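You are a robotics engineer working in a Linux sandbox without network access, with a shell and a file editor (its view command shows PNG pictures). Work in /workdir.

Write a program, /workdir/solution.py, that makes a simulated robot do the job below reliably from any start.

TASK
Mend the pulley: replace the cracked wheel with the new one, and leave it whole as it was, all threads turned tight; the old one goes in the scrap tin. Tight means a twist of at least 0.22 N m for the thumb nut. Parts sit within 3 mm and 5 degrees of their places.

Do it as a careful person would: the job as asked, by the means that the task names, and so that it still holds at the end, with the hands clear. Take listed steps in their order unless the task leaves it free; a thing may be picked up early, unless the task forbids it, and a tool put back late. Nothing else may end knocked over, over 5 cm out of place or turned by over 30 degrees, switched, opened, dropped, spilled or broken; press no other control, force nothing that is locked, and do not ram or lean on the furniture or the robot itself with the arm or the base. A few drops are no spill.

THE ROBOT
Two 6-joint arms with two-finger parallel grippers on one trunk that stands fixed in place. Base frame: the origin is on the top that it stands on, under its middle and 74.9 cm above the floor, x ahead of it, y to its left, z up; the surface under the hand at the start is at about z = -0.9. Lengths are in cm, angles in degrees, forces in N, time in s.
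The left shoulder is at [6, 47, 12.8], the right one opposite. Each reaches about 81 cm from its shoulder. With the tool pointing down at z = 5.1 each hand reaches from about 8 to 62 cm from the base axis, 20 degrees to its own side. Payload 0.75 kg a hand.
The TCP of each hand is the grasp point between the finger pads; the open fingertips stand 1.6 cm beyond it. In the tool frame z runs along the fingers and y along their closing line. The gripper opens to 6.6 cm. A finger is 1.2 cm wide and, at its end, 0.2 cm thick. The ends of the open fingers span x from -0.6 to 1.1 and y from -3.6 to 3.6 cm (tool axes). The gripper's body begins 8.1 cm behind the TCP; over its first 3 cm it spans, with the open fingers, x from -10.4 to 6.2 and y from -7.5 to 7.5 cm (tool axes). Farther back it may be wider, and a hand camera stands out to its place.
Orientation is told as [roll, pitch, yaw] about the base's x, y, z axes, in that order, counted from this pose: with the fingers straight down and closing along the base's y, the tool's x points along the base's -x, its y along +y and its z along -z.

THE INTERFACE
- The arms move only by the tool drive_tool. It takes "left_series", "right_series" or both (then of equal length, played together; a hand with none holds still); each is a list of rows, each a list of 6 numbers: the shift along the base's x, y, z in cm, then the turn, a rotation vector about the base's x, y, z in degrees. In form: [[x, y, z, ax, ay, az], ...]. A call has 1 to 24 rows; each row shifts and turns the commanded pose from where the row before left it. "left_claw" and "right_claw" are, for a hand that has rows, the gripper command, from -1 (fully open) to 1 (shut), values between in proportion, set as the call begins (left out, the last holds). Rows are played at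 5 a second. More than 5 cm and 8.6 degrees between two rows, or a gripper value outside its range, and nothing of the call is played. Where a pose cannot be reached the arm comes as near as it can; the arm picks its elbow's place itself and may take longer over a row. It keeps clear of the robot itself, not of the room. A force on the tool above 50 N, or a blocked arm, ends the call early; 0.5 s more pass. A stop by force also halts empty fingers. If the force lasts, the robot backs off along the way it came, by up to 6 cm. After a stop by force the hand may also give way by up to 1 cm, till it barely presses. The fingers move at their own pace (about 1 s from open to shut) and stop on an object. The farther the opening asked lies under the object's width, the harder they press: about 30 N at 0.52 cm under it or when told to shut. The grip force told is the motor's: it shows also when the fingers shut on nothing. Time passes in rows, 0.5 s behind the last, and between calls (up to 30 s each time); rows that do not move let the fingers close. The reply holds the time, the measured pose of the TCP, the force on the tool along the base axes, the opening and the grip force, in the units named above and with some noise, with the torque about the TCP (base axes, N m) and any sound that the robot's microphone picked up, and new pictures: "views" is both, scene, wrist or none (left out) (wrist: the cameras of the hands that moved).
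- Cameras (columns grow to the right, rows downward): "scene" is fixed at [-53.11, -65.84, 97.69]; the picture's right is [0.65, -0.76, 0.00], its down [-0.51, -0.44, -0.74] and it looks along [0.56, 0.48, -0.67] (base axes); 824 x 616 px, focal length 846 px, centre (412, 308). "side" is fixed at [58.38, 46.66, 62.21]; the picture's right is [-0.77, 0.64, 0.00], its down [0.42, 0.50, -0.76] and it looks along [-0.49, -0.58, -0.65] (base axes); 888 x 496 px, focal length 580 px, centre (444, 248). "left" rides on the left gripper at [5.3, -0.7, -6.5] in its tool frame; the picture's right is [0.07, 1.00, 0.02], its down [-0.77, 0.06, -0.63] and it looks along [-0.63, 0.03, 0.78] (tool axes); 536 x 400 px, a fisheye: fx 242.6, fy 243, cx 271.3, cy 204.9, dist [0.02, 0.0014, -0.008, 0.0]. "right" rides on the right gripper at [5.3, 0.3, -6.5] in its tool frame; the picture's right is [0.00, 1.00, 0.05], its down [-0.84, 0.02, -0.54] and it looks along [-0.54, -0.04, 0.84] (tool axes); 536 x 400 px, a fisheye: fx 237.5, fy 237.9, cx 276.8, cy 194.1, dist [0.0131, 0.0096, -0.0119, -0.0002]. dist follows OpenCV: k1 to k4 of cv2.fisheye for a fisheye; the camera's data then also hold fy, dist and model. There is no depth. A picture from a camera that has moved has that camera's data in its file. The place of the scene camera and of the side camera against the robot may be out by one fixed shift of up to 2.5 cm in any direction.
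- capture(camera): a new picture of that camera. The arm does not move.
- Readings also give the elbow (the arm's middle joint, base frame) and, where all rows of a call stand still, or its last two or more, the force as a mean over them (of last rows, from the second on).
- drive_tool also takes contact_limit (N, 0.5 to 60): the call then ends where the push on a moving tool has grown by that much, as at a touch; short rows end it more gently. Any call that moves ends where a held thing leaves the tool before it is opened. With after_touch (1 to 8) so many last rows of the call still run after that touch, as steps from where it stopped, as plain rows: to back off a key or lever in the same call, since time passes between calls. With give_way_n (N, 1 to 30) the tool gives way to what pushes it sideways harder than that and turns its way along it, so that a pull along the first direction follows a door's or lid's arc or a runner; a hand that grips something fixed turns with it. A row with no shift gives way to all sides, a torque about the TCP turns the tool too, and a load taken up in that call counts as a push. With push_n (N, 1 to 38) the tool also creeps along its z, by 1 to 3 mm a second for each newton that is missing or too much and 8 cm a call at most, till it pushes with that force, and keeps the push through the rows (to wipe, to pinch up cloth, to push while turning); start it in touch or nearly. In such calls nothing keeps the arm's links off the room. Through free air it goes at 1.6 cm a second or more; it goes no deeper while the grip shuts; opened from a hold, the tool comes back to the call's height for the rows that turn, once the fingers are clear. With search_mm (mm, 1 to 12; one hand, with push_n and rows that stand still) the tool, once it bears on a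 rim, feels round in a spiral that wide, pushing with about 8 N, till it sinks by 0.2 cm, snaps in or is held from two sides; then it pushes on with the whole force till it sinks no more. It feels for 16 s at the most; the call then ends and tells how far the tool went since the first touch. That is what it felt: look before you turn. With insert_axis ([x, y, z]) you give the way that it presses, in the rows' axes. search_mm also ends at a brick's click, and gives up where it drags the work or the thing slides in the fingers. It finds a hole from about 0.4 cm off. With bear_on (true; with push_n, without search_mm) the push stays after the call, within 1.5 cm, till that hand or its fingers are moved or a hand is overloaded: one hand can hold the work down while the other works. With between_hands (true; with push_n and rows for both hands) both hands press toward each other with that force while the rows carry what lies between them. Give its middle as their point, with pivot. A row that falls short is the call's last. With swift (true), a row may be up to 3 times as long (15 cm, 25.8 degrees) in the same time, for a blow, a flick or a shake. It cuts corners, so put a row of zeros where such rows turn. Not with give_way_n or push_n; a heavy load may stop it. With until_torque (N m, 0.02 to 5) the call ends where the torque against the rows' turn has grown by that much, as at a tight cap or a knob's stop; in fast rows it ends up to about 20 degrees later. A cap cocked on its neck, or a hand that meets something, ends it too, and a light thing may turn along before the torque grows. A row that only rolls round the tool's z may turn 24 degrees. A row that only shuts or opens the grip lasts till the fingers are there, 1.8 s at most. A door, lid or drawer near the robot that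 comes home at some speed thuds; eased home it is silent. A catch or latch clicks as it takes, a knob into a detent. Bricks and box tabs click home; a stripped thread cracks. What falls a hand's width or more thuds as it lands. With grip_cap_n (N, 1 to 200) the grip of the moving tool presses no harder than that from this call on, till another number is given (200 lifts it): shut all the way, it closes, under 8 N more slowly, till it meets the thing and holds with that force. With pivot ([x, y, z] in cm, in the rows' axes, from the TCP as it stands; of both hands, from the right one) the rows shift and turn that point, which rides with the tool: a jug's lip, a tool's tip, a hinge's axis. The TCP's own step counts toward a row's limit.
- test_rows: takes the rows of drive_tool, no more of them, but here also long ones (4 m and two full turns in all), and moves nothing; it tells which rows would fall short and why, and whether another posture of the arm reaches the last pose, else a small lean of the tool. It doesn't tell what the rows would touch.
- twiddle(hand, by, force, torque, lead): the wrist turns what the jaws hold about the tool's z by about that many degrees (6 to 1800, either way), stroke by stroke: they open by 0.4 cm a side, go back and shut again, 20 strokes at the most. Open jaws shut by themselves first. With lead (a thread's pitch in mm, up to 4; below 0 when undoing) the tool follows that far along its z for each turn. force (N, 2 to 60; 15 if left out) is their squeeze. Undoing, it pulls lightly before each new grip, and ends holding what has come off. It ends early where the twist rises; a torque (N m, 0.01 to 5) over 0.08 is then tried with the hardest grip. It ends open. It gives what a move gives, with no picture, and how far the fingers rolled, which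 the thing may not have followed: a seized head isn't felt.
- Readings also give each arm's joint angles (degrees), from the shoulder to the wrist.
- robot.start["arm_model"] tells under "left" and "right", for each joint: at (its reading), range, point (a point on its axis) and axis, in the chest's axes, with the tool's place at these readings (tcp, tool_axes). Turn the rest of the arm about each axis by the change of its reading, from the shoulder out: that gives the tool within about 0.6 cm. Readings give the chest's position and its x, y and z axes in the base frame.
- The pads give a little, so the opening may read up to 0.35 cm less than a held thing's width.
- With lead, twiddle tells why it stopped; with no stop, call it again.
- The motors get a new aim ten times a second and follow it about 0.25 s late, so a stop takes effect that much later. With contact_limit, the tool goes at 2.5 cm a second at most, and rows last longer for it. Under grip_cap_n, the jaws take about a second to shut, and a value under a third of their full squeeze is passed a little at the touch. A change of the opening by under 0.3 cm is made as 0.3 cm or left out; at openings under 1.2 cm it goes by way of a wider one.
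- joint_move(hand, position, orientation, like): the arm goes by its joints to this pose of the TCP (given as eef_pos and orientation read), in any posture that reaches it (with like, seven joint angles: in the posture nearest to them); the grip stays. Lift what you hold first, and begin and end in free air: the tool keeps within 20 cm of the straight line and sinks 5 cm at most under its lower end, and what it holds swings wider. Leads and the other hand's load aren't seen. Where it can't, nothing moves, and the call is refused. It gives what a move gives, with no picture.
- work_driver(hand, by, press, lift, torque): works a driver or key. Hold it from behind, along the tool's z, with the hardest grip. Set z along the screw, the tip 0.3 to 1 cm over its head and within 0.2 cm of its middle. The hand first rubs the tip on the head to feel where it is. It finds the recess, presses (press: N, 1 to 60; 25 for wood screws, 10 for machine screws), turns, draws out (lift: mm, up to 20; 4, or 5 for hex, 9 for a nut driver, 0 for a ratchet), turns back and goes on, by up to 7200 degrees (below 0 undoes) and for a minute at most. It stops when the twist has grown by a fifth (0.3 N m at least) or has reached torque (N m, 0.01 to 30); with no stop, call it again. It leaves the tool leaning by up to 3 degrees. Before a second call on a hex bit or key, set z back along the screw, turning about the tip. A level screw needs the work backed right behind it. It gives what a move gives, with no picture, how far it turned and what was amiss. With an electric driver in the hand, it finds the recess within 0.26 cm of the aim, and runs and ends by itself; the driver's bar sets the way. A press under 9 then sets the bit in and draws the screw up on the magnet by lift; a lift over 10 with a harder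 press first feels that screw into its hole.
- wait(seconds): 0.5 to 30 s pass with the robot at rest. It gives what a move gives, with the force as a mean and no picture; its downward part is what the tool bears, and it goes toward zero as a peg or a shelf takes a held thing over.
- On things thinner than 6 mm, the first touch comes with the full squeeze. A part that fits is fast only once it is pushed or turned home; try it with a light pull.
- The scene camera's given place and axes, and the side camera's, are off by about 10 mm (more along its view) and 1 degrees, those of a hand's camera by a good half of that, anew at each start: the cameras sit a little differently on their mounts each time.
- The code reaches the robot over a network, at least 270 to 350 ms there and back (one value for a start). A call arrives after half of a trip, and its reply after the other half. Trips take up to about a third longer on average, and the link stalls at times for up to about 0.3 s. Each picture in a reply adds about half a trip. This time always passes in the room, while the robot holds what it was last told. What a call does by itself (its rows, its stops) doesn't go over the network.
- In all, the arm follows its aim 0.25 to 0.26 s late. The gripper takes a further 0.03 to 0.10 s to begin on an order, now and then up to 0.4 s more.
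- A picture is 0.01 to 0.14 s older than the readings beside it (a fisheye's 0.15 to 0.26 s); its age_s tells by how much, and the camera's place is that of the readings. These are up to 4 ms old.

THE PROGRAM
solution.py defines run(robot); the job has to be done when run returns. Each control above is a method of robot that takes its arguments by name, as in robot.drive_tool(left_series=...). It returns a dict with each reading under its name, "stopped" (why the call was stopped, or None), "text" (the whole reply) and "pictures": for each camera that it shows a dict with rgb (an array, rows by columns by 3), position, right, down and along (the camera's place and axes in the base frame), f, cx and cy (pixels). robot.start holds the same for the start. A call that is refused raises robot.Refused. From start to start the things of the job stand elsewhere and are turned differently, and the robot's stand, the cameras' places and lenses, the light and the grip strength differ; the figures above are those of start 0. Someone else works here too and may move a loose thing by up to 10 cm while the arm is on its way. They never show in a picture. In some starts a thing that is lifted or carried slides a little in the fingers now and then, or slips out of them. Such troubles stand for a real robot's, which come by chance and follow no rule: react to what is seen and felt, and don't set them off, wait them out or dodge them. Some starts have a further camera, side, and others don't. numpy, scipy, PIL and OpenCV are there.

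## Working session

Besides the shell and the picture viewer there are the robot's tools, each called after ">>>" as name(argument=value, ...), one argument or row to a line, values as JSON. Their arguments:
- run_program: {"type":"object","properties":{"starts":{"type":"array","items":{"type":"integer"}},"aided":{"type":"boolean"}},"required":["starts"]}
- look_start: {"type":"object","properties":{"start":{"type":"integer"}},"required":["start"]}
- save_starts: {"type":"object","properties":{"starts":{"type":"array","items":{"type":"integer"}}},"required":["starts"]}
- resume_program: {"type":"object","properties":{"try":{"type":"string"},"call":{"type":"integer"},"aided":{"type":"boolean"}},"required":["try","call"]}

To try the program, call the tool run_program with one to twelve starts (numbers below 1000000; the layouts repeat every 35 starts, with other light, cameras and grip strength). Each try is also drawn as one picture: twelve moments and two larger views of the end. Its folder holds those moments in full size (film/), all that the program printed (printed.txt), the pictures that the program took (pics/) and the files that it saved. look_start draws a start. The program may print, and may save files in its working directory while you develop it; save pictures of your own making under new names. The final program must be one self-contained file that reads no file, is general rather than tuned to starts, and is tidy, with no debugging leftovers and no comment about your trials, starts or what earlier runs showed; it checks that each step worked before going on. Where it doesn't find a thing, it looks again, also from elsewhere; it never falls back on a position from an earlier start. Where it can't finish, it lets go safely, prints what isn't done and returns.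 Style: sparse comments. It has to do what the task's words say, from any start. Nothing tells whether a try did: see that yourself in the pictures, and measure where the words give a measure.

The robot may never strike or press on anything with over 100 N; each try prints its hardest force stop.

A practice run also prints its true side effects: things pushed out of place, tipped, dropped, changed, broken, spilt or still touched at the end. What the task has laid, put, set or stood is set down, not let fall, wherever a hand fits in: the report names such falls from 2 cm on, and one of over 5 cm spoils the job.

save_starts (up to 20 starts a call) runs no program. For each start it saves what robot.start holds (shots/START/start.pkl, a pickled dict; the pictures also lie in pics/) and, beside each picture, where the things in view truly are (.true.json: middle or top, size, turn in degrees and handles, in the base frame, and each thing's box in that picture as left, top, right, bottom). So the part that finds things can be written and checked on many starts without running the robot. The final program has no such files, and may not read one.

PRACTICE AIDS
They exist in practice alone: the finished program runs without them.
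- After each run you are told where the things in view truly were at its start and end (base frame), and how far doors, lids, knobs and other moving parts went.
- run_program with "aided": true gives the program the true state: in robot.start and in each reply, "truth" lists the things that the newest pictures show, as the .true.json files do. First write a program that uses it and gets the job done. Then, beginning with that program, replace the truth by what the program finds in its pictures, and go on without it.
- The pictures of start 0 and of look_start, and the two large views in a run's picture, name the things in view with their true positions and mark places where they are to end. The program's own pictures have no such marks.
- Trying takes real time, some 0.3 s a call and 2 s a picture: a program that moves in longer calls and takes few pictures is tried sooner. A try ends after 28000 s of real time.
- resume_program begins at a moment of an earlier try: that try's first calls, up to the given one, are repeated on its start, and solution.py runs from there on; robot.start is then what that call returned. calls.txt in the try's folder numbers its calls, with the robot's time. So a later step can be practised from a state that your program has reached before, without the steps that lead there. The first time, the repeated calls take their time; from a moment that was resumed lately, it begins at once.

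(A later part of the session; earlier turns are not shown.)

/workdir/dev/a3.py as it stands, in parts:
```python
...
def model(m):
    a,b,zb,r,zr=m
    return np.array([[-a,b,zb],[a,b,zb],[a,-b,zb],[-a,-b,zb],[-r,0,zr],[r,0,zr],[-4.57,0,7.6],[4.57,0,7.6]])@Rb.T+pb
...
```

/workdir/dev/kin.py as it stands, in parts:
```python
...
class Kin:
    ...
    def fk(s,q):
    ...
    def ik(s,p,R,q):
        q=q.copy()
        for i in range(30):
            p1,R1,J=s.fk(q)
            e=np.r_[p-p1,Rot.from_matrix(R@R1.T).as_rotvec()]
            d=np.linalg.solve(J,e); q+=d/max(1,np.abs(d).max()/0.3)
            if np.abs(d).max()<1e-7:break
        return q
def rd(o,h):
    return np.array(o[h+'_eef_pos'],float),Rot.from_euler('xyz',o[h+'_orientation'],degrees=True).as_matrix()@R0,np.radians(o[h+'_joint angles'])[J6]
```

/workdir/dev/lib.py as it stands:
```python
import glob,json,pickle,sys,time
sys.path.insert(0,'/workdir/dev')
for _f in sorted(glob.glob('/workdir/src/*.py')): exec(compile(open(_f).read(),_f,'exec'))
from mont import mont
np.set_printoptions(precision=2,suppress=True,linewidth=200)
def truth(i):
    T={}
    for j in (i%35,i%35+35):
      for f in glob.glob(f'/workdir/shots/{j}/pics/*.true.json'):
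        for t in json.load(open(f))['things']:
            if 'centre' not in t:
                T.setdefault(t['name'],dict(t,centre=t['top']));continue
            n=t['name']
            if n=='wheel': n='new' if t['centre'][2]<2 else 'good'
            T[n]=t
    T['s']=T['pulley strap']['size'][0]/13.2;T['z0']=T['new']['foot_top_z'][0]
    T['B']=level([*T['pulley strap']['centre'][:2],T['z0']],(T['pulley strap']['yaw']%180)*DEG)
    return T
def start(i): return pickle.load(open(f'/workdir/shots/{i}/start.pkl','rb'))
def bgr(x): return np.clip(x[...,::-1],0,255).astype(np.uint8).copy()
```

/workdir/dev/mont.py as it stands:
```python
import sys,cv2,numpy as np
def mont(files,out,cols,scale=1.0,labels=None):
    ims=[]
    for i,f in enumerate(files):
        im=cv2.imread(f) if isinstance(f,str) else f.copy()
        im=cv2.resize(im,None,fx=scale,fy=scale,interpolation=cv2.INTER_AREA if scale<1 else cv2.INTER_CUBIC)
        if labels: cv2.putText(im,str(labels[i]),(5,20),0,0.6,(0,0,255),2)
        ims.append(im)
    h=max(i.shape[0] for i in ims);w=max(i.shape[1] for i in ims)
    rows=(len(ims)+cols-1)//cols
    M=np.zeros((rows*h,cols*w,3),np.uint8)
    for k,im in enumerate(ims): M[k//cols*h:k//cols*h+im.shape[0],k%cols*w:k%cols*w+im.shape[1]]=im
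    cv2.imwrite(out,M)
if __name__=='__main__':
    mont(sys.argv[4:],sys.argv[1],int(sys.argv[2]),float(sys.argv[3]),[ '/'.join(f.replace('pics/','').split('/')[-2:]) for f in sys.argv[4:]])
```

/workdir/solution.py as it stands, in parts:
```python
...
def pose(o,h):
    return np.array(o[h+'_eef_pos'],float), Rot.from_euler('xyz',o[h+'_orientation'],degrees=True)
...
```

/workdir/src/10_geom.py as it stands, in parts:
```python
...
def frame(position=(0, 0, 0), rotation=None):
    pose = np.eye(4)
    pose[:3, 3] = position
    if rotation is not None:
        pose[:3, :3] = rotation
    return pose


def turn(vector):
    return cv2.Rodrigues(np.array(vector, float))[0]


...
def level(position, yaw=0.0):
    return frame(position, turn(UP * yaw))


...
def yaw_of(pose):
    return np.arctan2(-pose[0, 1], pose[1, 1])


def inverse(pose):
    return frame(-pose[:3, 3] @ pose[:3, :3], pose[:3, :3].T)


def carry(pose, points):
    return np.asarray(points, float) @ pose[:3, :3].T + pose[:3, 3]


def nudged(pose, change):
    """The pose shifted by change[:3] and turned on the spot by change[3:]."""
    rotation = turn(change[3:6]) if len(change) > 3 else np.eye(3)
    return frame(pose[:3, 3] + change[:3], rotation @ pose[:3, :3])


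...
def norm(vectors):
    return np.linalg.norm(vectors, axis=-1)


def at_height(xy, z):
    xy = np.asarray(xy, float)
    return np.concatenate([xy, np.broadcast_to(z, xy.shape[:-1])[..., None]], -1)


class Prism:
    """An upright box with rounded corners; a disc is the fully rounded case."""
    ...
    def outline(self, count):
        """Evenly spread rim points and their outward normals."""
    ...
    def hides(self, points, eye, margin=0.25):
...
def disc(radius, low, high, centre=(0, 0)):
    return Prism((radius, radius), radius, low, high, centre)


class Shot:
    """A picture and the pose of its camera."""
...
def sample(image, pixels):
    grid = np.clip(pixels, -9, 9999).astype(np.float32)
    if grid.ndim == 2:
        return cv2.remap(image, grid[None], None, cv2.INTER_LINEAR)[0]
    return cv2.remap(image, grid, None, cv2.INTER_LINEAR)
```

View /workdir/pics/m.jpg

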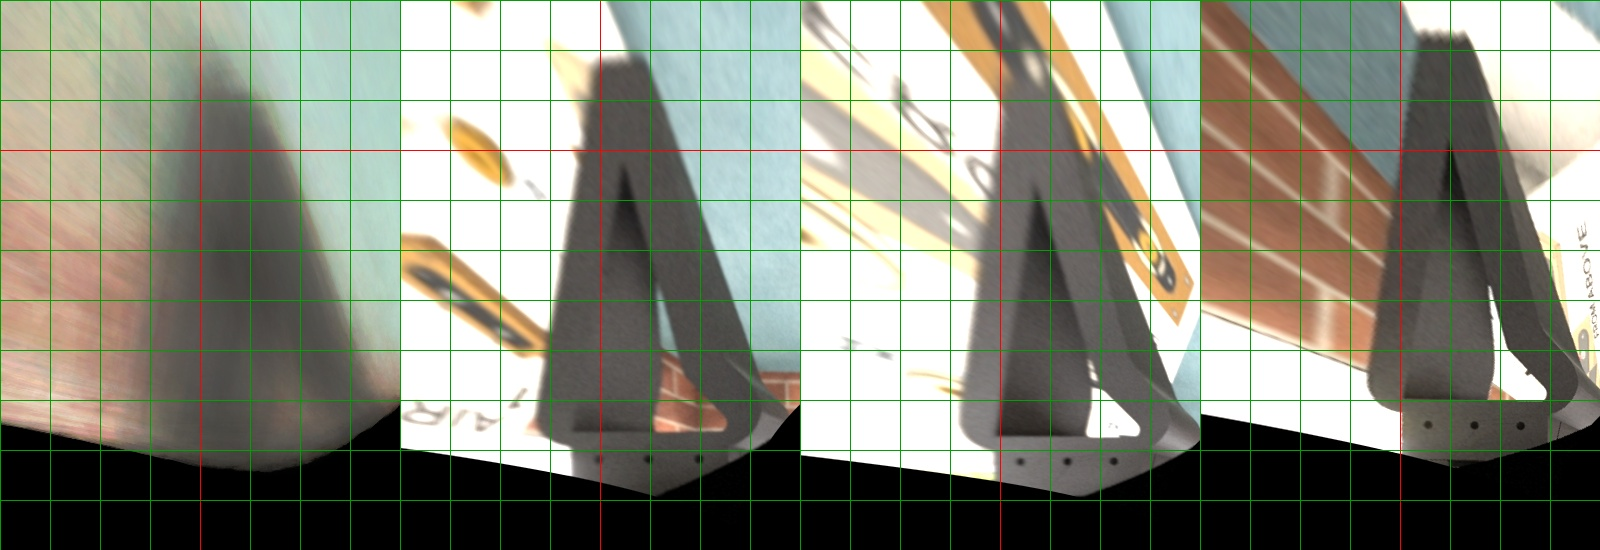

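```bash
cd /workdir; cat > src/20_vision.py <<'E'


# ---------------------------------------------------------------- shapes
# The pulley at scale 1, on the table, with x along the board.

STUDS = np.array([[-4.4, 0.0], [4.4, 0.0]])
STUD_TOP = 7.6
PITCH = 0.125
BOARD = Prism((12.57, 5.1), 0.15, 0.0, 2.9)
PLATE = Prism((9.83, 2.4), 1.5, 2.9, 3.5)
BOLTS = [disc(0.62, 2.9, 3.3, (x, y)) for x in (-11.37, 11.37) for y in (-3.84, 3.84)]
RIVETS = [disc(0.38, 3.5, 3.8, (x, 0)) for x in (-8.62, 8.62)]
WHEELS = [disc(2.8, 3.9, 5.4, stud) for stud in STUDS]
STRAP = Prism((6.6, 1.6), 0.1, 5.6, 6.6)
NUTS = [disc(1.48, 7.2, 8.2, stud) for stud in STUDS]
BORES = [disc(0.42, 8.2, 8.2, stud) for stud in STUDS]
POSTS = [disc(0.5, 3.5, STUD_TOP, stud) for stud in STUDS]

WARM = np.array([1.0, 0.0, -1.0])
BRIGHT = np.array([0.35, 0.45, 0.2])
RED = np.array([1.0, 0.0, -0.3])

# One finger in tool axes, y counted outward from its pad: ridge, two tip corners, far edge.
FINGER = np.array([[1.6, 2.4, -2.4], [0.75, 0.0, 1.6], [-0.15, 0.0, 1.6], [-1.1, 0.0, -5.0]])


def finger_points(points, opening, side):
    return (points + [0, opening / 2, 0]) * [1, side, 1]


def mask_fingers(shot, mount, opening, margin=9):
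    rows, columns = shot.clear.shape
    v, u = np.mgrid[:rows, :columns]
    shot.clear[np.hypot(u - shot.centre[0], v - shot.centre[1]) > min(1.06 * shot.focal[0], 250)] = 0
    for side in (1, -1):
        line = np.concatenate([np.linspace(a, b, 5) for a, b in zip(FINGER[:-1], FINGER[1:])])
        line = np.r_[[[3.3, 8.0, -3.0], [3.0, 3.0, -3.0]], line, [[-1.2, 0.0, -9.0]]]
        edge = shot.pixels(finger_points(line, opening, side), mount)
        corner = [[edge[-1, 0], rows + 50], [columns / 2 + side * columns, rows + 50]]
        polygon = np.r_[edge, corner].round().astype(np.int32)
        cv2.fillPoly(shot.clear, [polygon], 0)
        cv2.polylines(shot.clear, [polygon], True, 0, 2 * margin)


# ---------------------------------------------------------------- edge fitting

class Edges:
    """Model points matched with the picture's edges, where a colour channel falls outward."""

    def __init__(self, shot, view, points, along, outward, channels, reach, weights=1.0, masked=True):
        at = shot.pixels(points, view)
        tangents = shot.pixels(points + 0.02 * along, view) - at
        normals = tangents[:, ::-1] * [1, -1] / (norm(tangents)[:, None] + 1e-9)
        normals *= np.sign(np.sum(normals * (shot.pixels(points + 0.02 * outward, view) - at), 1))[:, None]
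        steps = np.arange(-reach - 3, reach + 3.1, 0.5)
        profile = np.einsum("nsc,nc->ns", sample(shot.rgb, at[:, None] + steps[:, None] * normals[:, None]), channels)
        fall = profile[:, :-4] - profile[:, 4:]
        steps = steps[2:-2]
        peak = 4 + np.argmax((fall * (1 - 0.4 * np.abs(steps) / reach))[:, 4:-4], 1)
        window = peak[:, None] + np.arange(-4, 5)
        near = np.take_along_axis(fall, window, 1)
        strength = near[:, 4]
        mass = np.maximum(near - 0.5 * strength[:, None], 0) + 1e-6
        found = at + normals * (np.sum(mass * steps[window], 1) / mass.sum(1))[:, None]
        inside = np.all((at > 4) & (at < np.array(shot.clear.shape[::-1]) - 5), 1)
        visible = inside & ((sample(shot.clear, at) > 0.99) | (not masked))
        keep = visible & (strength > 5)
        self.shot, self.expected = shot, int(visible.sum())
        self.points, self.found, self.normals = points[keep], found[keep], normals[keep]
        self.weights = (weights * np.clip(strength / 25, 0.3, 1))[keep]
        self.keep = keep

    def misses(self, view):
        return np.sum((self.shot.pixels(self.points, view) - self.found) * self.normals, 1)

    def residuals(self, view, scale):
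        r = self.misses(view) / scale
        return self.weights * r / (1 + r * r) ** 0.4

    def agreement(self, view):
        return np.sum(np.abs(self.misses(view)) < 1.2) / max(self.expected, 15)


def rim_edges(shot, view, rims, solids, reach):
    """Edges along the silhouettes of rims, a list of (prism, channel, number of points)."""
    eye, rows = view[:3, 3], []
    for k, (prism, channel, count) in enumerate(rims):
        xy, normals = prism.outline(count)
        facing = np.sum((eye[:2] - xy) * normals, 1) > 0
        points = at_height(xy, np.where(facing, prism.low, prism.high))
        seen = np.ones(count, bool)
        for solid in solids:
            if solid is not prism and solid.high > prism.low:
                seen &= ~solid.hides(points + 0.01 * UP, eye)
        weights = np.where(facing & (prism.high - prism.low > 0.8), 0.3, 1.0)
        rows.append(np.c_[points, at_height(normals, 0), np.tile(channel, (count, 1)), weights, np.full(count, k), np.arange(count), facing][seen])
    rows = np.concatenate(rows)
    e = Edges(shot, view, rows[:, :3], np.cross(UP, rows[:, 3:6]), rows[:, 3:6], rows[:, 6:9], reach, rows[:, 9])
    e.ids = rows[e.keep, 10:].astype(int)
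    return e


def fit(edges_at, view_of, spread, reaches=(9, 5, 3, 2)):
    """Find the parameters, near zero by spread, at which view_of puts the model on its edges."""
    spread = np.array(spread, float)
    x = np.zeros(len(spread))
    for reach in reaches:
        edges = edges_at(view_of(x * spread), reach)
        x = least_squares(lambda y: np.r_[edges.residuals(view_of(y * spread), reach / 4), y], x,
                          method="lm", xtol=1e-3, ftol=1e-3).x
    fit.edges = edges
    return x * spread, edges.agreement(view_of(x * spread))


def view_from(camera, pose, scale):
    """The camera's pose in the frame and the units of a model."""
    view = inverse(pose) @ camera
    view[:3, 3] /= scale
    return view


# ---------------------------------------------------------------- search on the table

class Grid:
    """A level map of the table."""

    def __init__(self, x_range, y_range, cell):
        self.cell = cell
        self.xy = np.stack(np.meshgrid(np.arange(*x_range, cell), np.arange(*y_range, cell)), -1)

    def view(self, shot, layer, z):
        pixels = shot.pixels(at_height(self.xy, z))
        return sample(layer * shot.clear, pixels)

    def mean_over(self, image, offsets, yaw):
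        cells = np.round(offsets @ turn(UP * yaw)[:2, :2].T / self.cell).astype(int)
        size = np.abs(cells).max()
        kernel = np.zeros((2 * size + 1, 2 * size + 1), np.float32)
        np.add.at(kernel, (cells[:, 1] + size, cells[:, 0] + size), 1 / len(cells))
        return cv2.filter2D(image, -1, kernel, borderType=cv2.BORDER_CONSTANT)

    def lookup(self, image, xy):
        return sample(image, (np.asarray(xy) - self.xy[0, 0]) / self.cell)


def ramp(value, no, yes):
    return np.clip((value - no) / (yes - no), 0, 1)


def colour_layers(shot):
    """How much each pixel looks like each material, from -1 to 1, judged against the table's colour."""
    log = np.log(cv2.GaussianBlur(shot.rgb, (0, 0), 0.8) + 8)
    tones = np.dstack([log[..., 1], log[..., 0] - log[..., 1], log[..., 1] - log[..., 2]])
    pixels = shot.pixels(at_height(Grid((0, 34), (-34, 34), 0.7).xy, -0.5))
    seen = sample(tones, pixels)[sample(shot.clear, pixels) > 0.99]
    if len(seen) < 50:
        seen = tones[shot.clear > 0]
    table = np.median(seen[seen[:, 1] < np.percentile(seen[:, 1], 12) + 0.05], 0)
    light, red, yellow = np.moveaxis(tones - table, -1, 0)
    foreign = ramp(red, 0.05, 0.11)
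    grey = foreign * ramp(yellow, 0.38, 0.24) * ramp(red, 0.44, 0.36)
    layers = {
        "table": (1 - foreign) * ramp(yellow, 0.35, 0.2),
        "wood": ramp(red, 0.22, 0.34) * ramp(yellow, 0.05, 0.18),
        "brass": foreign * ramp(yellow, 0.3, 0.9),
        "gold": foreign * ramp(yellow, 0.2, 0.45),
        "dark": grey * ramp(light, 0.0, -0.25),
        "white": grey * ramp(light, 0.05, 0.3),
        "steel": grey * ramp(light, -0.55, -0.25),
    }
    return {name: (2 * layer - 1).astype(np.float32) for name, layer in layers.items()}


def ring(half, radius, count):
    return Prism(np.broadcast_to(half, 2), radius, 0, 0).outline(count)[0]


def match(shot, grid, pattern, table_z, scale, yaws):
    """Score a pattern, a list of (layer, heights, offsets, weight), over the grid: best score and its yaw."""
    if not hasattr(shot, "layers"):
        shot.layers = colour_layers(shot)
    maps = [np.max([grid.view(shot, shot.layers[name], table_z + z * scale) for z in heights], 0)
            for name, heights, _, _ in pattern]
    scores = np.array([sum(weight * grid.mean_over(image, offsets * scale, yaw)
                           for image, (_, _, offsets, weight) in zip(maps, pattern)) for yaw in yaws])
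    return scores.max(0) / sum(abs(row[3]) for row in pattern), np.asarray(yaws)[scores.argmax(0)]


def best(grid, scores, yaws):
    cell = np.unravel_index(np.argmax(cv2.GaussianBlur(scores, (0, 0), 0.7)), scores.shape)
    return scores[cell], grid.xy[cell], yaws[cell]


PULLEY_PATTERN = [
    ("wood", [2.9], np.r_[ring((12.0, 4.6), 0.3, 40), ring((10.6, 3.4), 1.0, 30)], 1.0),
    ("table", [0.0, 2.9], ring((13.4, 5.9), 0.5, 50), 1.0),
    ("dark", [6.6], ring((2.2, 1.0), 0.5, 14), 0.5),
    ("brass", [8.2], np.concatenate([ring(1.0, 1.0, 8) + stud for stud in STUDS]), 0.8),
]
E
cat > dev/c4.py <<'E'
from lib import *
from kin import rd,Kin
import re
rims=[(BOARD,WARM,120),(PLATE,-RED,100)]+[(b,-WARM,12) for b in BOLTS]+[(b,BRIGHT,10) for b in RIVETS]+[(n,WARM,24) for n in NUTS]+[(n,-RED,10) for n in BORES]
solids=[PLATE,STRAP]+WHEELS+NUTS
out=[];ims=[]
for d in sorted(glob.glob('runs/008*')+glob.glob('runs/005*')+glob.glob('runs/003*')):
    i=int(d.split('start')[1]);T=truth(i);L=pickle.load(open(d+'/log.pkl','rb'));s=T['s'];B=T['B']
    for k,(n,kw,o) in enumerate(L):
        for h in('left','right'):
            if h not in o.get('pictures',{}) or k==0: continue
            p,R,q=rd(o,h)
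            if norm(p[:2]-B[:2,3])>8: continue
            sh=Shot(o['pictures'][h]);H=frame(p,R);E=inverse(H)@sh.pose;mask_fingers(sh,E,o[h+'_gripper_width'],14)
            t0=time.time()
            g=Grid((B[0,3]-18,B[0,3]+18),(B[1,3]-18,B[1,3]+18),0.25)
            sc,xy,yaw,ss=max(((*best(g,*match(sh,g,PULLEY_PATTERN,T['z0']+dz,s,yaw_of(B)+np.arange(-8,9,2)*DEG)),dz) for dz in(-1,0,1)),key=lambda r:r[0])
            B1=level([*xy,T['z0']+ss],yaw);t1=time.time()
            x,ag=fit(lambda v,r:rim_edges(sh,v,rims,solids,r),lambda x:view_from(sh.pose,nudged(B1,x),s),[1,1,1,.06,.06,.06],(12,8,5,3,2))
            view=view_from(sh.pose,nudged(B1,x),s)
            out.append(dict(run=d,i=i,k=k,h=h,H=H,E=E,w=o[h+'_gripper_width'],view=view,e=fit.edges,ag=ag,s=s,B=B,sc=sc,q=q))
            if len(out)%9==0:
                im=bgr(sh.rgb*(0.6+0.4*sh.clear[...,None]));e=fit.edges
                for u,m in zip(sh.pixels(e.points,view),e.misses(view)):cv2.circle(im,tuple(int(round(a)) for a in u),1,(0,255,0) if abs(m)<1.2 else (0,0,255),-1)
                ims.append(im)
    print(d,np.array([r['ag'] for r in out if r['run']==d]),round(min(r['sc'] for r in out if r['run']==d),2),round(t1-t0,2),round(time.time()-t1,2))
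for r in out:
    sh=r['e'].shot;sh.rgb=sh.rgb.astype('u1');del sh.layers;sh.clear=sh.clear.astype('u1')
pickle.dump(out,open('dev/fits.pkl','wb'))
mont(ims[:9],'pics/m.jpg',3)
E
python3 dev/c4.py
```

```text
runs/003_start0 [0.48 0.45 0.48 0.56 0.52 0.65 0.43] 0.49 0.17 0.05
runs/005_start0 [0.44 0.48 0.47 0.47 0.44 0.45 0.49 0.46 0.47 0.44 0.44 0.47 0.46] 0.68 0.17 0.05
runs/005_start16 [0.47 0.45 0.46 0.44 0.43 0.44 0.48 0.47 0.47 0.45 0.44 0.51 0.43] 0.63 0.17 0.05
runs/005_start23 [0.53 0.48 0.52 0.49 0.51 0.48 0.52 0.5  0.49 0.47 0.53 0.5  0.51] 0.51 0.17 0.05
runs/005_start25 [0.48 0.51 0.48 0.51 0.48 0.49 0.49 0.48 0.49 0.5  0.49 0.48 0.48] 0.6 0.17 0.05
runs/008_start1 [0.51 0.48 0.58 0.63 0.47 0.5  0.62] 0.65 0.16 0.05
runs/008_start10 [0.53 0.49 0.49 0.51 0.45 0.66 0.64] 0.5 0.18 0.05
runs/008_start20 [0.6  0.48 0.45 0.54 0.43 0.54 0.53] 0.51 0.17 0.05
runs/008_start24 [0.48 0.44 0.65 0.52 0.44 0.59 0.61] 0.51 0.17 0.05
runs/008_start3 [0.52 0.48 0.42 0.64 0.45 0.63 0.52] 0.55 0.17 0.05
runs/008_start31 [0.51 0.5  0.57 0.59 0.49 0.58 0.48] 0.36 0.17 0.05
```

View /workdir/pics/m.jpg

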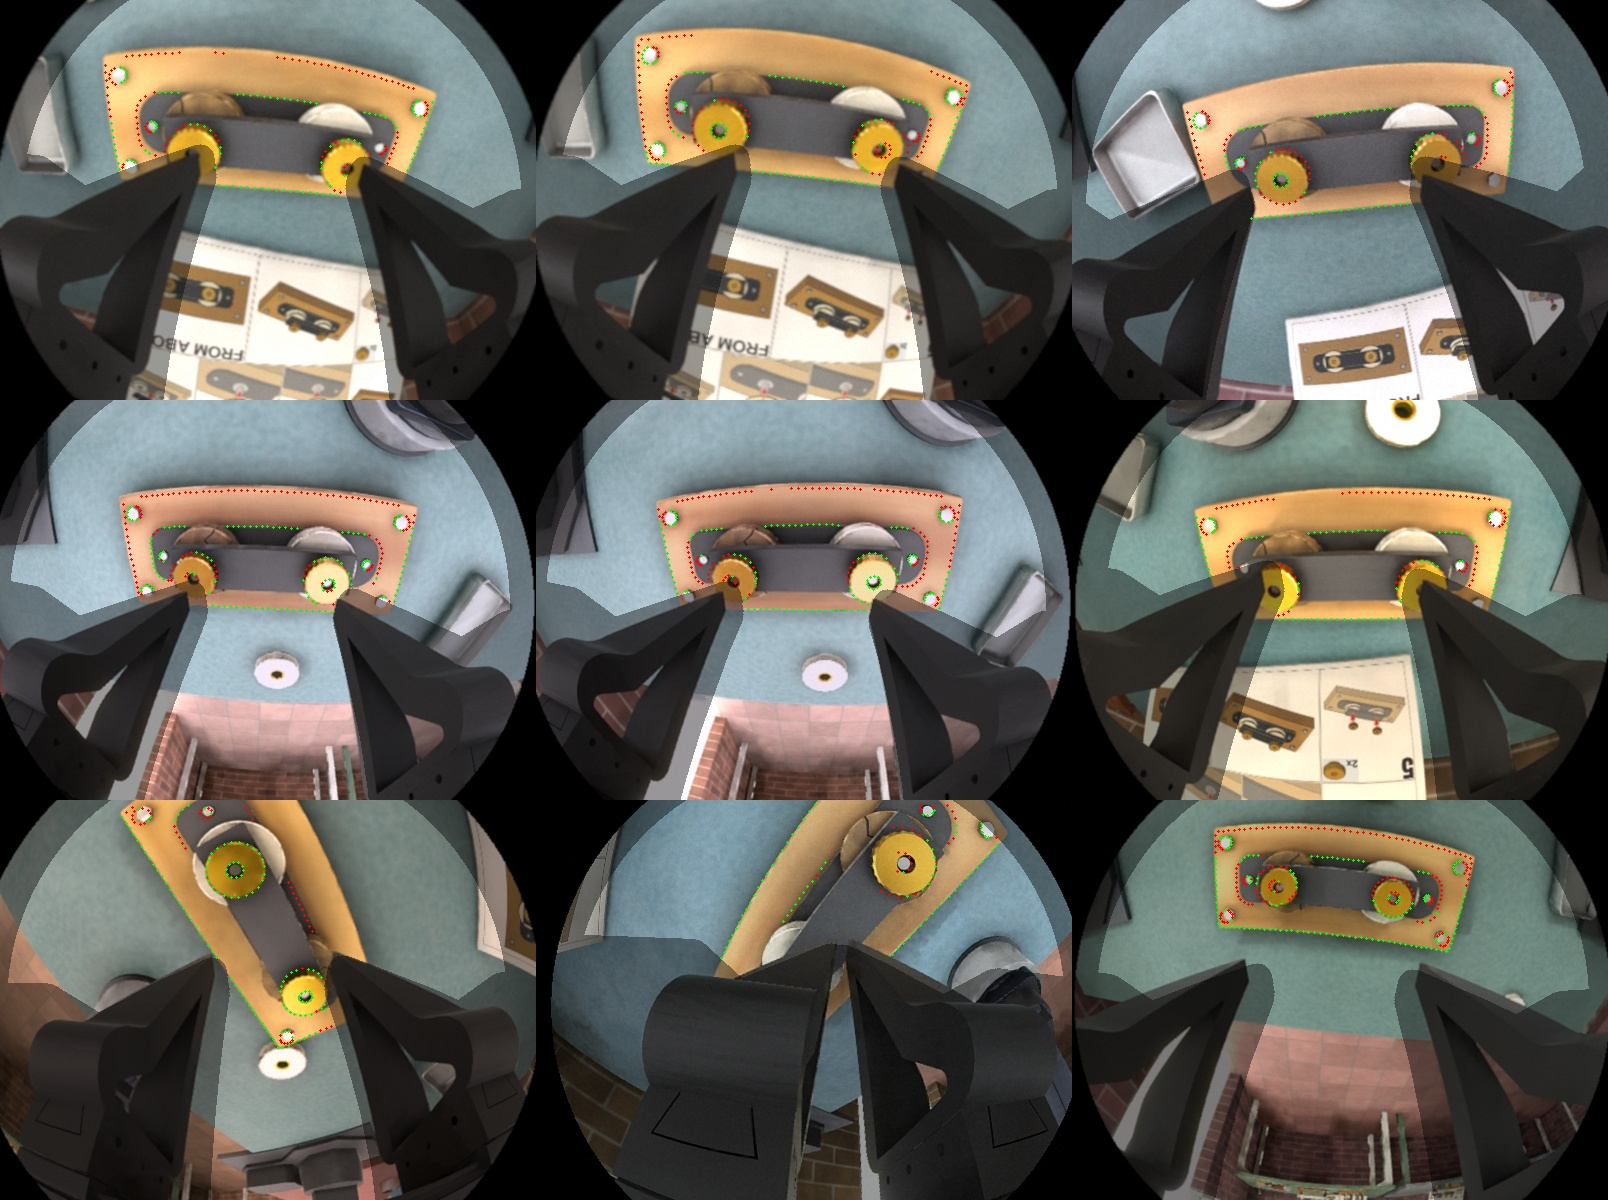

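```bash
cd /workdir; cat > dev/c5.py <<'E'
from lib import *
F=pickle.load(open('dev/fits.pkl','rb'))
F=[f for k,f in enumerate(F) if '005' not in f['run'] or k%6==0]
names='bx by bz px py pr pz0 pz1 boltx bolty boltr boltz rx rr rz nr nz0 nz1 hr b0'.split()
m=np.array([12.57,5.3,2.9,9.6,2.4,1.5,2.9,3.5,11.37,3.84,.62,3.3,8.62,.38,3.8,1.48,7.2,8.15,.42,0])
def model(m):
    d=dict(zip(names,m));g=d.get
    B=Prism((g('bx'),g('by')),.15,g('b0'),g('bz'));P=Prism((g('px'),g('py')),g('pr'),g('pz0'),g('pz1'))
    bo=[disc(g('boltr'),g('bz'),g('boltz'),(x*g('boltx'),y*g('bolty'))) for x in(-1,1) for y in(-1,1)]
    ri=[disc(g('rr'),g('pz1'),g('rz'),(x*g('rx'),0)) for x in(-1,1)]
    N=[disc(g('nr'),g('nz0'),g('nz1'),s) for s in STUDS];H=[disc(g('hr'),8.2,8.2,s) for s in STUDS]
    return [(B,WARM,120),(P,-RED,100)]+[(b,-WARM,12) for b in bo]+[(b,BRIGHT,10) for b in ri]+[(n,WARM,24) for n in N]+[(n,-WARM,10) for n in H],[P,STRAP]+WHEELS+N
def table(m):
    A=np.zeros((12,120,2,3))
    for k,(p,c,n) in enumerate(model(m)[0]):
        xy=p.outline(n)[0];A[k,:n,0]=at_height(xy,p.high);A[k,:n,1]=at_height(xy,p.low)
    return A
def solve(F,m,reaches):
  for reach in reaches:
    rims,solids=model(m);A=table(m);dA=[(table(m+1e-3*np.eye(len(m))[j])-A) for j in range(len(m))]
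    Hs=np.eye(len(m))*20;gs=np.zeros(len(m));back=[]
    for f in F:
        sh=f['e'].shot;sh.rgb=sh.rgb.astype('f4');sh.clear=sh.clear.astype('f4');v=f['view']
        e=f['e']=rim_edges(sh,v,rims,solids,reach);r=e.misses(v);P=e.points.copy()
        Jv=np.array([(e.misses(nudged(v,1e-4*np.eye(6)[j]))-r)/1e-4 for j in range(6)]).T
        Jm=[]
        for d in dA:
            e.points=P+d[e.ids[:,0],e.ids[:,1],e.ids[:,2]];Jm.append((e.misses(v)-r)/1e-3)
        e.points=P;Jm=np.array(Jm).T
        w=e.weights/np.sqrt(1+(r/(reach/3))**2);Jv*=w[:,None];Jm*=w[:,None];r=r*w
        Pi=np.linalg.solve(Jv.T@Jv+np.diag([1,1,1,300,300,300]),Jv.T);Q=Jm-Jv@(Pi@Jm);Hs+=Q.T@Q;gs+=Q.T@r;back.append((Pi,Jm,r))
    dm=-np.linalg.solve(Hs,gs);m=m+dm
    for f,(Pi,Jm,r) in zip(F,back): f['view']=nudged(f['view'],-Pi@(r+Jm@dm));f['ag']=f['e'].agreement(f['view'])
  return m
m=solve(F,m,[14,14,12,10,8,8,6,6,4,4,3,3,2,2,2])
print(names);print(m);print(np.array([f['ag'] for f in F]))
print('rms',[round(float(np.median(np.abs(np.concatenate([f['e'].misses(f['view'])[f['e'].ids[:,0]==k] for f in F])))),2) for k in range(12)])
for d in sorted({f['run'] for f in F if '005' not in f['run']}):
    G=[dict(f) for f in F if f['run']==d];mm=solve(G,m,[8,6,4,3,2,2,2]);print(round(G[0]['s'],3),mm,np.mean([f['ag'] for f in G]).round(2))
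E
python3 dev/c5.py
```

```text
['bx', 'by', 'bz', 'px', 'py', 'pr', 'pz0', 'pz1', 'boltx', 'bolty', 'boltr', 'boltz', 'rx', 'rr', 'rz', 'nr', 'nz0', 'nz1', 'hr', 'b0']
[12.97  5.48  2.87  9.73  2.37  1.26  3.14  3.64 11.43  3.83  0.5   3.4   8.61  0.32  3.88  1.48  8.03  8.06  0.41 -0.  ]
[0.97 0.95 0.94 0.92 0.86 0.95 0.92 0.95 0.96 0.96 0.96 0.9  0.93 0.97 0.97 0.97 0.94 0.97 0.98 0.93 0.95 0.96 0.95 0.91 0.95 0.97 0.92 0.91 0.97 0.97 0.91 0.96 0.92 0.94 0.83 0.95 0.97 0.89 0.97
 0.96 0.85 0.94 0.94 0.97 0.95 0.97 0.96 0.91 0.94 0.92 0.97 0.9  0.97 0.92 0.91 0.84 0.94]
rms [0.11, 0.3, 0.38, 0.41, 0.37, 0.43, 0.2, 0.21, 0.3, 0.3, 0.23, 0.19]
1.038 [13.01  5.5   2.86  9.8   2.39  1.19  3.23  3.53 11.39  3.84  0.54  3.42  8.63  0.31  3.93  1.49  8.01  8.1   0.4  -0.  ] 0.96
0.932 [12.83  5.42  3.08  9.65  2.35  1.26  3.18  3.8  11.3   3.8   0.53  3.57  8.56  0.33  4.    1.48  8.01  8.06  0.41 -0.16] 0.97
1.083 [12.91  5.46  2.91  9.7   2.38  1.37  3.44  3.68 11.44  3.84  0.5   3.36  8.59  0.32  3.88  1.48  8.05  8.05  0.42 -0.  ] 0.94
0.932 [12.91  5.47  2.97  9.69  2.36  1.45  3.15  3.75 11.38  3.82  0.54  3.44  8.58  0.33  3.93  1.49  7.96  8.06  0.4  -0.01] 0.93
1.068 [12.98  5.48  2.85  9.73  2.37  1.76  3.32  3.64 11.51  3.86  0.51  3.29  8.63  0.33  3.82  1.48  8.09  8.05  0.42 -0.  ] 0.92
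0.977 [12.93  5.47  2.9   9.69  2.38  1.53  3.17  3.7  11.44  3.85  0.49  3.38  8.6   0.33  3.88  1.48  8.06  8.05  0.42 -0.  ] 0.94
1.053 [12.98  5.48  2.83  9.76  2.39  1.29  3.19  3.59 11.49  3.85  0.47  3.35  8.63  0.32  3.83  1.48  8.05  8.07  0.42 -0.  ] 0.92
```

```bash
cd /workdir; python3 - <<'E'
s=open('src/20_vision.py').read()
s=s.replace("Prism((12.57, 5.1), 0.15, 0.0, 2.9)","Prism((12.96, 5.48), 0.15, 0.0, 2.9)").replace("Prism((9.83, 2.4), 1.5, 2.9, 3.5)","Prism((9.73, 2.37), 1.3, 3.15, 3.65)")
s=s.replace("disc(0.62, 2.9, 3.3, (x, y)) for x in (-11.37, 11.37) for y in (-3.84, 3.84)","disc(0.51, 2.9, 3.4, (x, y)) for x in (-11.43, 11.43) for y in (-3.83, 3.83)")
s=s.replace("disc(0.38, 3.5, 3.8, (x, 0)) for x in (-8.62, 8.62)","disc(0.32, 3.65, 3.9, (x, 0)) for x in (-8.6, 8.6)")
s=s.replace("disc(1.48, 7.2, 8.2, stud)","disc(1.48, 8.05, 8.05, stud)").replace("disc(0.42, 8.2","disc(0.41, 8.2")
open('src/20_vision.py','w').write(s)
E
sed -i 's/(n,-RED,10)/(n,-WARM,10)/' dev/c4.py; python3 dev/c4.py | cut -c1-110
cat > dev/c6.py <<'E'
from lib import *
from kin import Kin
F=pickle.load(open('dev/fits.pkl','rb'));res={}
for d in sorted({f['run'] for f in F}):
    G=[f for f in F if f['run']==d];h=G[0]['h'];K=Kin(start(G[0]['i']),h);s=G[0]['s'];B=G[0]['B'];E=G[0]['E']
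    Q=[K.ik(f['H'][:3,3],f['H'][:3,:3],f['q']) for f in G]
    def cams(x):
        out=[]
        for f in G:
            v=f['view'].copy();v[:3,3]*=s*(1+x[12]);out.append(B@v)
        return out
    def R(x):
        E1=nudged(E,x[6:12])
        return np.array([gap(c@inverse(E1),frame(*K.fk(q+x[:6])[:2])) for c,q in zip(cams(x),Q)])
    sp=np.r_[[2*DEG]*6,[.3]*3,[.4*DEG]*3,.05]
    x=least_squares(lambda y:np.r_[(R(y*sp)/[.07,.07,.07,.005,.005,.005]).ravel(),y],np.zeros(13)).x*sp
    print(d,h,'delta',x[:6]/DEG,'E',x[6:9],x[9:12]/DEG,'s%',round(x[12]*100,1))
    r=R(x)*[1,1,1,57,57,57]
    if '005' in d:
        E1=nudged(E,x[6:12]);D=[]
        for c,q in zip(cams(x),Q):
            H=c@inverse(E1);D.append((K.ik(H[:3,3],H[:3,:3],q)-q-x[:6])/DEG)
        D=np.array(D);print('  backlash',np.array([D[1+2*j,j]-D[2+2*j,j] for j in range(6)]),r.std(0))
    else:
        print('  rms',r.std(0),'max',np.abs(r).max(0));res[d]=nudged(E,x[6:12])
    print('  hand err',gap(cams(x)[1]@inverse(nudged(E,x[6:12])),G[1]['H'])*[1,1,1,57,57,57])
pickle.dump(res,open('dev/mounts.pkl','wb'))
E
python3 dev/c6.py
```

```text
runs/003_start0 [0.97 0.95 0.93 0.93 0.89 0.95 0.91] 0.49 0.16 0.04
runs/005_start0 [0.95 0.94 0.95 0.94 0.95 0.95 0.95 0.95 0.94 0.94 0.94 0.96 0.95] 0.68 0.16 0.04
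runs/005_start16 [0.95 0.96 0.96 0.95 0.96 0.95 0.96 0.96 0.96 0.93 0.96 0.95 0.95] 0.63 0.15 0.04
runs/005_start23 [0.9  0.88 0.91 0.89 0.9  0.92 0.9  0.9  0.92 0.92 0.9  0.9  0.91] 0.51 0.16 0.04
runs/005_start25 [0.97 0.97 0.97 0.96 0.96 0.94 0.96 0.95 0.97 0.96 0.95 0.96 0.96] 0.6 0.15 0.04
runs/008_start1 [0.96 0.94 0.96 0.96 0.91 0.94 0.97] 0.65 0.16 0.04
runs/008_start10 [0.95 0.91 0.95 0.97 0.91 0.93 0.97] 0.5 0.17 0.04
runs/008_start20 [0.97 0.91 0.96 0.92 0.94 0.83 0.95] 0.51 0.16 0.04
runs/008_start24 [0.97 0.89 0.97 0.96 0.84 0.92 0.94] 0.51 0.17 0.04
runs/008_start3 [0.97 0.94 0.98 0.96 0.92 0.94 0.93] 0.55 0.16 0.04
runs/008_start31 [0.97 0.91 0.96 0.91 0.9  0.83 0.93] 0.36 0.17 0.04
runs/003_start0 left delta [-0.19  0.37 -0.6  -0.28  1.03 -1.31] E [-0.31  0.02  0.06] [0.03 0.37 0.06] s% -0.6
  rms [0.18 0.09 0.16 0.13 0.15 0.56] max [0.4  0.21 0.32 0.24 0.25 0.73]
  hand err [ 0.07  0.24  0.32  0.82 -0.03 -1.8 ]
runs/005_start0 left delta [-0.14  0.01 -0.26  0.    1.1  -1.91] E [-0.16 -0.1  -0.1 ] [-0.09  0.07  0.1 ] s% 1.4
  backlash [-0.18 -0.21 -0.11 -0.26  0.16 -0.05] [0.03 0.03 0.12 0.11 0.09 0.05]
  hand err [ 0.1   0.3   0.08  0.93  0.35 -1.67]
runs/005_start16 right delta [-0.42 -0.6   0.99  1.41  0.28  2.35] E [ 0.12  0.   -0.16] [-0.01 -0.04  0.09] s% -4.6
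  backlash [-0.23 -0.38 -0.17 -0.42 -0.12 -0.25] [0.06 0.05 0.1  0.18 0.1  0.07]
  hand err [-0.18 -0.55 -0.09 -0.27  1.45 -3.19]
runs/005_start23 right delta [ 0.73  1.02  1.03 -0.23 -3.35 -2.56] E [-0.1   0.09 -0.14] [-0.06 -0.05 -0.12] s% -8.3
  backlash [-0.45 -0.18 -0.56 -0.99 -0.35 -0.11] [0.11 0.08 0.18 0.12 0.2  0.11]
  hand err [-0.05  0.62 -1.29  1.13 -0.46  3.05]
runs/005_start25 left delta [-0.49 -0.54  1.33  2.9  -2.23 -1.53] E [-0.17  0.04  0.05] [0.14 0.17 0.05] s% -0.8
  backlash [-0.42 -0.37 -0.25 -0.21 -0.31 -0.27] [0.05 0.03 0.12 0.13 0.13 0.08]
  hand err [-0.52 -0.23 -0.31 -2.11  2.56 -0.08]
runs/008_start1 left delta [ 0.08 -0.03 -0.85  0.14  0.98  2.96] E [-0.14  0.15 -0.4 ] [ 0.22 -0.2  -0.14] s% -0.6
  rms [0.02 0.03 0.02 0.06 0.09 0.05] max [0.03 0.06 0.04 0.1  0.13 0.08]
  hand err [-0.08 -0.05  0.46  0.09  0.07  2.89]
runs/008_start10 left delta [-0.2   0.3  -0.46 -0.83  1.32 -2.69] E [-0.64 -0.14 -0.24] [ 0.47 -0.32  0.14] s% -0.1
  rms [0.01 0.02 0.01 0.06 0.05 0.06] max [0.01 0.03 0.02 0.1  0.08 0.11]
  hand err [ 0.35  0.38  0.03  1.29 -0.47 -2.77]
runs/008_start20 right delta [ 0.24 -1.27  0.34  2.75 -1.36  0.03] E [-0.61 -0.21 -0.13] [-0.39 -0.13  0.04] s% -0.2
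  rms [0.02 0.01 0.02 0.06 0.05 0.04] max [0.06 0.03 0.03 0.1  0.12 0.07]
  hand err [-1.01  0.43  0.68  2.62  2.39 -0.72]
runs/008_start24 right delta [ 0.59  1.03 -0.02 -2.26 -0.32  2.06] E [-1.12  0.07  0.14] [-0.4   0.2   0.06] s% 0.6
  rms [0.02 0.02 0.03 0.08 0.08 0.06] max [0.03 0.03 0.05 0.14 0.14 0.09]
  hand err [ 0.33  0.07 -0.8  -1.09 -2.16 -1.01]
runs/008_start3 left delta [-0.93 -0.58  0.79  2.91 -0.74 -2.  ] E [-0.6   0.1   0.43] [ 0.11 -0.06  0.06] s% 0.8
  rms [0.03 0.03 0.03 0.08 0.07 0.06] max [0.04 0.08 0.06 0.12 0.12 0.09]
  hand err [-0.43  0.03 -0.04 -1.39  2.43 -0.08]
runs/008_start31 left delta [-0.59 -0.32  0.49  1.7  -0.31 -1.06] E [0.06 0.27 0.17] [ 0.15 -0.1  -0.  ] s% 0.7
  rms [0.02 0.02 0.01 0.09 0.1  0.04] max [0.02 0.04 0.02 0.14 0.15 0.09]
  hand err [-0.11  0.07  0.01 -0.58  1.55 -0.21]
```

```bash
cd /workdir; cat > dev/c7.py <<'E'
from lib import *
F=pickle.load(open('dev/fits.pkl','rb'));M=pickle.load(open('dev/mounts.pkl','rb'))
def fin(m): return np.array([[1.6,m[0],-2.4],[m[1],0.2,1.6],[m[1],m[4],1.6],[m[2],m[4],1.6],[m[3],m[5],-5.0]])
def pts(m,w):
    f=fin(m);P=[];A=[];O=[]
    for side in(1,-1):
        g=finger_points(f,w,side)
        for a,b,lo,hi,n,o in((0,1,.45,.95,10,[1,0,0]),(2,3,.2,.8,6,[0,0,1]),(3,4,.04,.6,14,[-1,0,0])):
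            P+=list(g[a]+np.linspace(lo,hi,n)[:,None]*(g[b]-g[a]));A+=[g[b]-g[a]]*n;O+=[o]*n
    return np.array(P),np.array(A),np.array(O,float)
ims=[]
for d,E in M.items():
    G=[f for f in F if f['run']==d and f['w']>2.5]
    for f in G:
        sh=f['e'].shot;sh.rgb=sh.rgb.astype('f4');sh.clear=sh.clear.astype('f4')
    m0=np.array([2.4,.55,-.35,-1.3,0,0,0])
    bestr=None
    for z0 in(-.4,0,.4):
      m=m0.copy();m[6]=z0
      for reach in(12,8,5,3,2):
        ed=[]
        for f in G:
            P,A,O=pts(m,f['w']);ed.append(Edges(f['e'].shot,nudged(E,np.array([0,0,m[6]])),P,A,O,np.tile(-BRIGHT,(len(P),1)),reach,masked=False))
        def R(m):
            out=[]
            for f,e in zip(G,ed):
                e.points=pts(m,f['w'])[0][e.keep];out.append(e.residuals(nudged(E,np.array([0,0,m[6]])),reach/4))
            return np.r_[np.concatenate(out),m-m0]
        m=least_squares(R,m).x;R(m)
      ag=np.mean([e.agreement(nudged(E,np.array([0,0,m[6]]))) for e in ed])
      if bestr is None or ag>bestr[0]:bestr=(ag,m)
    print(d,bestr);m=bestr[1]
    f=G[2];sh=f['e'].shot;im=cv2.resize(bgr(sh.rgb*1.3),None,fx=2,fy=2)
    for u in sh.pixels(pts(m,f['w'])[0],nudged(E,np.array([0,0,m[6]]))):cv2.circle(im,tuple(int(round(a*2+.5)) for a in u),1,(0,0,255),-1)
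    ims.append(im[270:620,290:790])
mont(ims[:6],'pics/m.jpg',3)
E
python3 dev/c7.py
```

```text
runs/003_start0 (np.float64(0.8305555555555554), array([ 1.35,  0.54, -0.48, -2.4 ,  0.12,  0.56, -0.59]))
runs/008_start1 (np.float64(0.9583333333333334), array([ 1.84,  0.78, -0.22, -2.3 ,  0.03,  0.56, -0.72]))
runs/008_start10 (np.float64(0.9222222222222222), array([ 2.18,  0.8 , -0.18, -2.63,  0.02,  0.71, -0.07]))
runs/008_start20 (np.float64(0.8666666666666667), array([ 2.19,  0.87, -0.08, -2.63, -0.04,  0.7 , -0.43]))
runs/008_start24 (np.float64(0.8027777777777777), array([ 2.04,  0.82, -0.19, -2.69,  0.03,  0.77,  0.44]))
runs/008_start3 (np.float64(0.9694444444444446), array([ 2.07,  0.86, -0.14, -2.5 ,  0.01,  0.68,  0.41]))
runs/008_start31 (np.float64(0.9583333333333334), array([ 2.18,  0.87, -0.12, -2.49, -0.  ,  0.67,  0.09]))
```

View /workdir/pics/m.jpg

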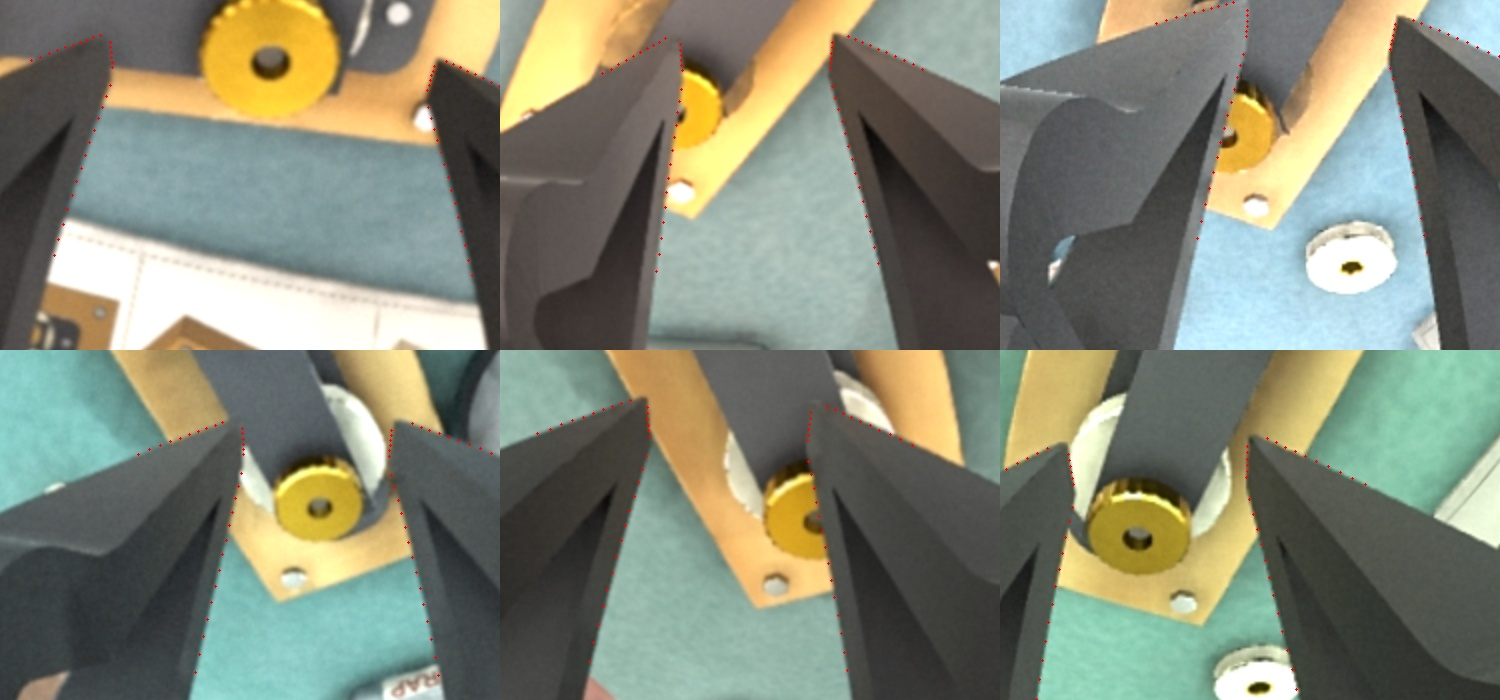

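```bash
cd /workdir; df -h . | tail -1; du -sh runs shots
cat > dev/c8.py <<'E'
from lib import *
from kin import rd
ims=[]
for i,c in((4,'side'),(34,'side'),(28,'side'),(33,'scene')):
    T=truth(i);st=start(i);sh=Shot(st['pictures'][c]);B=T['B']
    g=Grid((-5,40),(-30,30),0.3);sc,xy,yaw=best(g,*match(sh,g,PULLEY_PATTERN,T['z0'],T['s'],[yaw_of(B)]))
    sh.pose[:2,3]+=B[:2,3]-xy;im=bgr(sh.rgb)
    def line(P,col=(0,0,255)):cv2.polylines(im,[sh.pixels(np.array(P,float)).round().astype('i4')],True,col,1)
    def ball(p,r):cv2.circle(im,tuple(sh.pixels(np.array(p,float)).round().astype(int).tolist()),int(r*sh.focal[0]/carry(inverse(sh.pose),p)[2]),(0,255,255),1)
    if 'leaflet' in T:
        l=T['leaflet'];k=l['size'][0]/42;P=level([*l['centre'][:2],T['z0']],(l['yaw']+90)*DEG)
        line(carry(P,k*np.array([[-9.65,-21,0],[-9.65,21,0],[3,21,26.5],[3,-21,26.5]])));line(carry(P,k*np.array([[-9.65,-21,0],[-9.65,21,0],[9.65,21,0],[9.65,-21,0]])))
    for z in(T['z0'],5):line(at_height(ring(4.6,4.6,20),z))
    ball([0,0,8],3.5)
    for z in(15,25,40):ball([-0.3*(z-8),0,z],2.2)
    for sg in(1,-1):
        line(at_height(ring((15,10),.1,60)+[1,sg*47],0.5));line(at_height(ring(6.5,6.5,20)+[6,sg*47],8))
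    for h in('left','right'):
        p,R,q=rd(st,h)
        for b,r in[((5.3,0,-7.3),1.8),((0,6,-9.8),2.5),((0,-6,-9.8),2.5),((-8.5,0,-11),3.3),((.3,5.3,-4.5),2.5),((.3,-5.3,-4.5),2.5)]:ball(p+R@b,r)
    ims.append(im[:496])
mont(ims,'pics/m.jpg',2)
E
python3 dev/c8.py
```

```text
/dev/vda        252G  2.1G   80G   3% /
353M	runs
237M	shots
```

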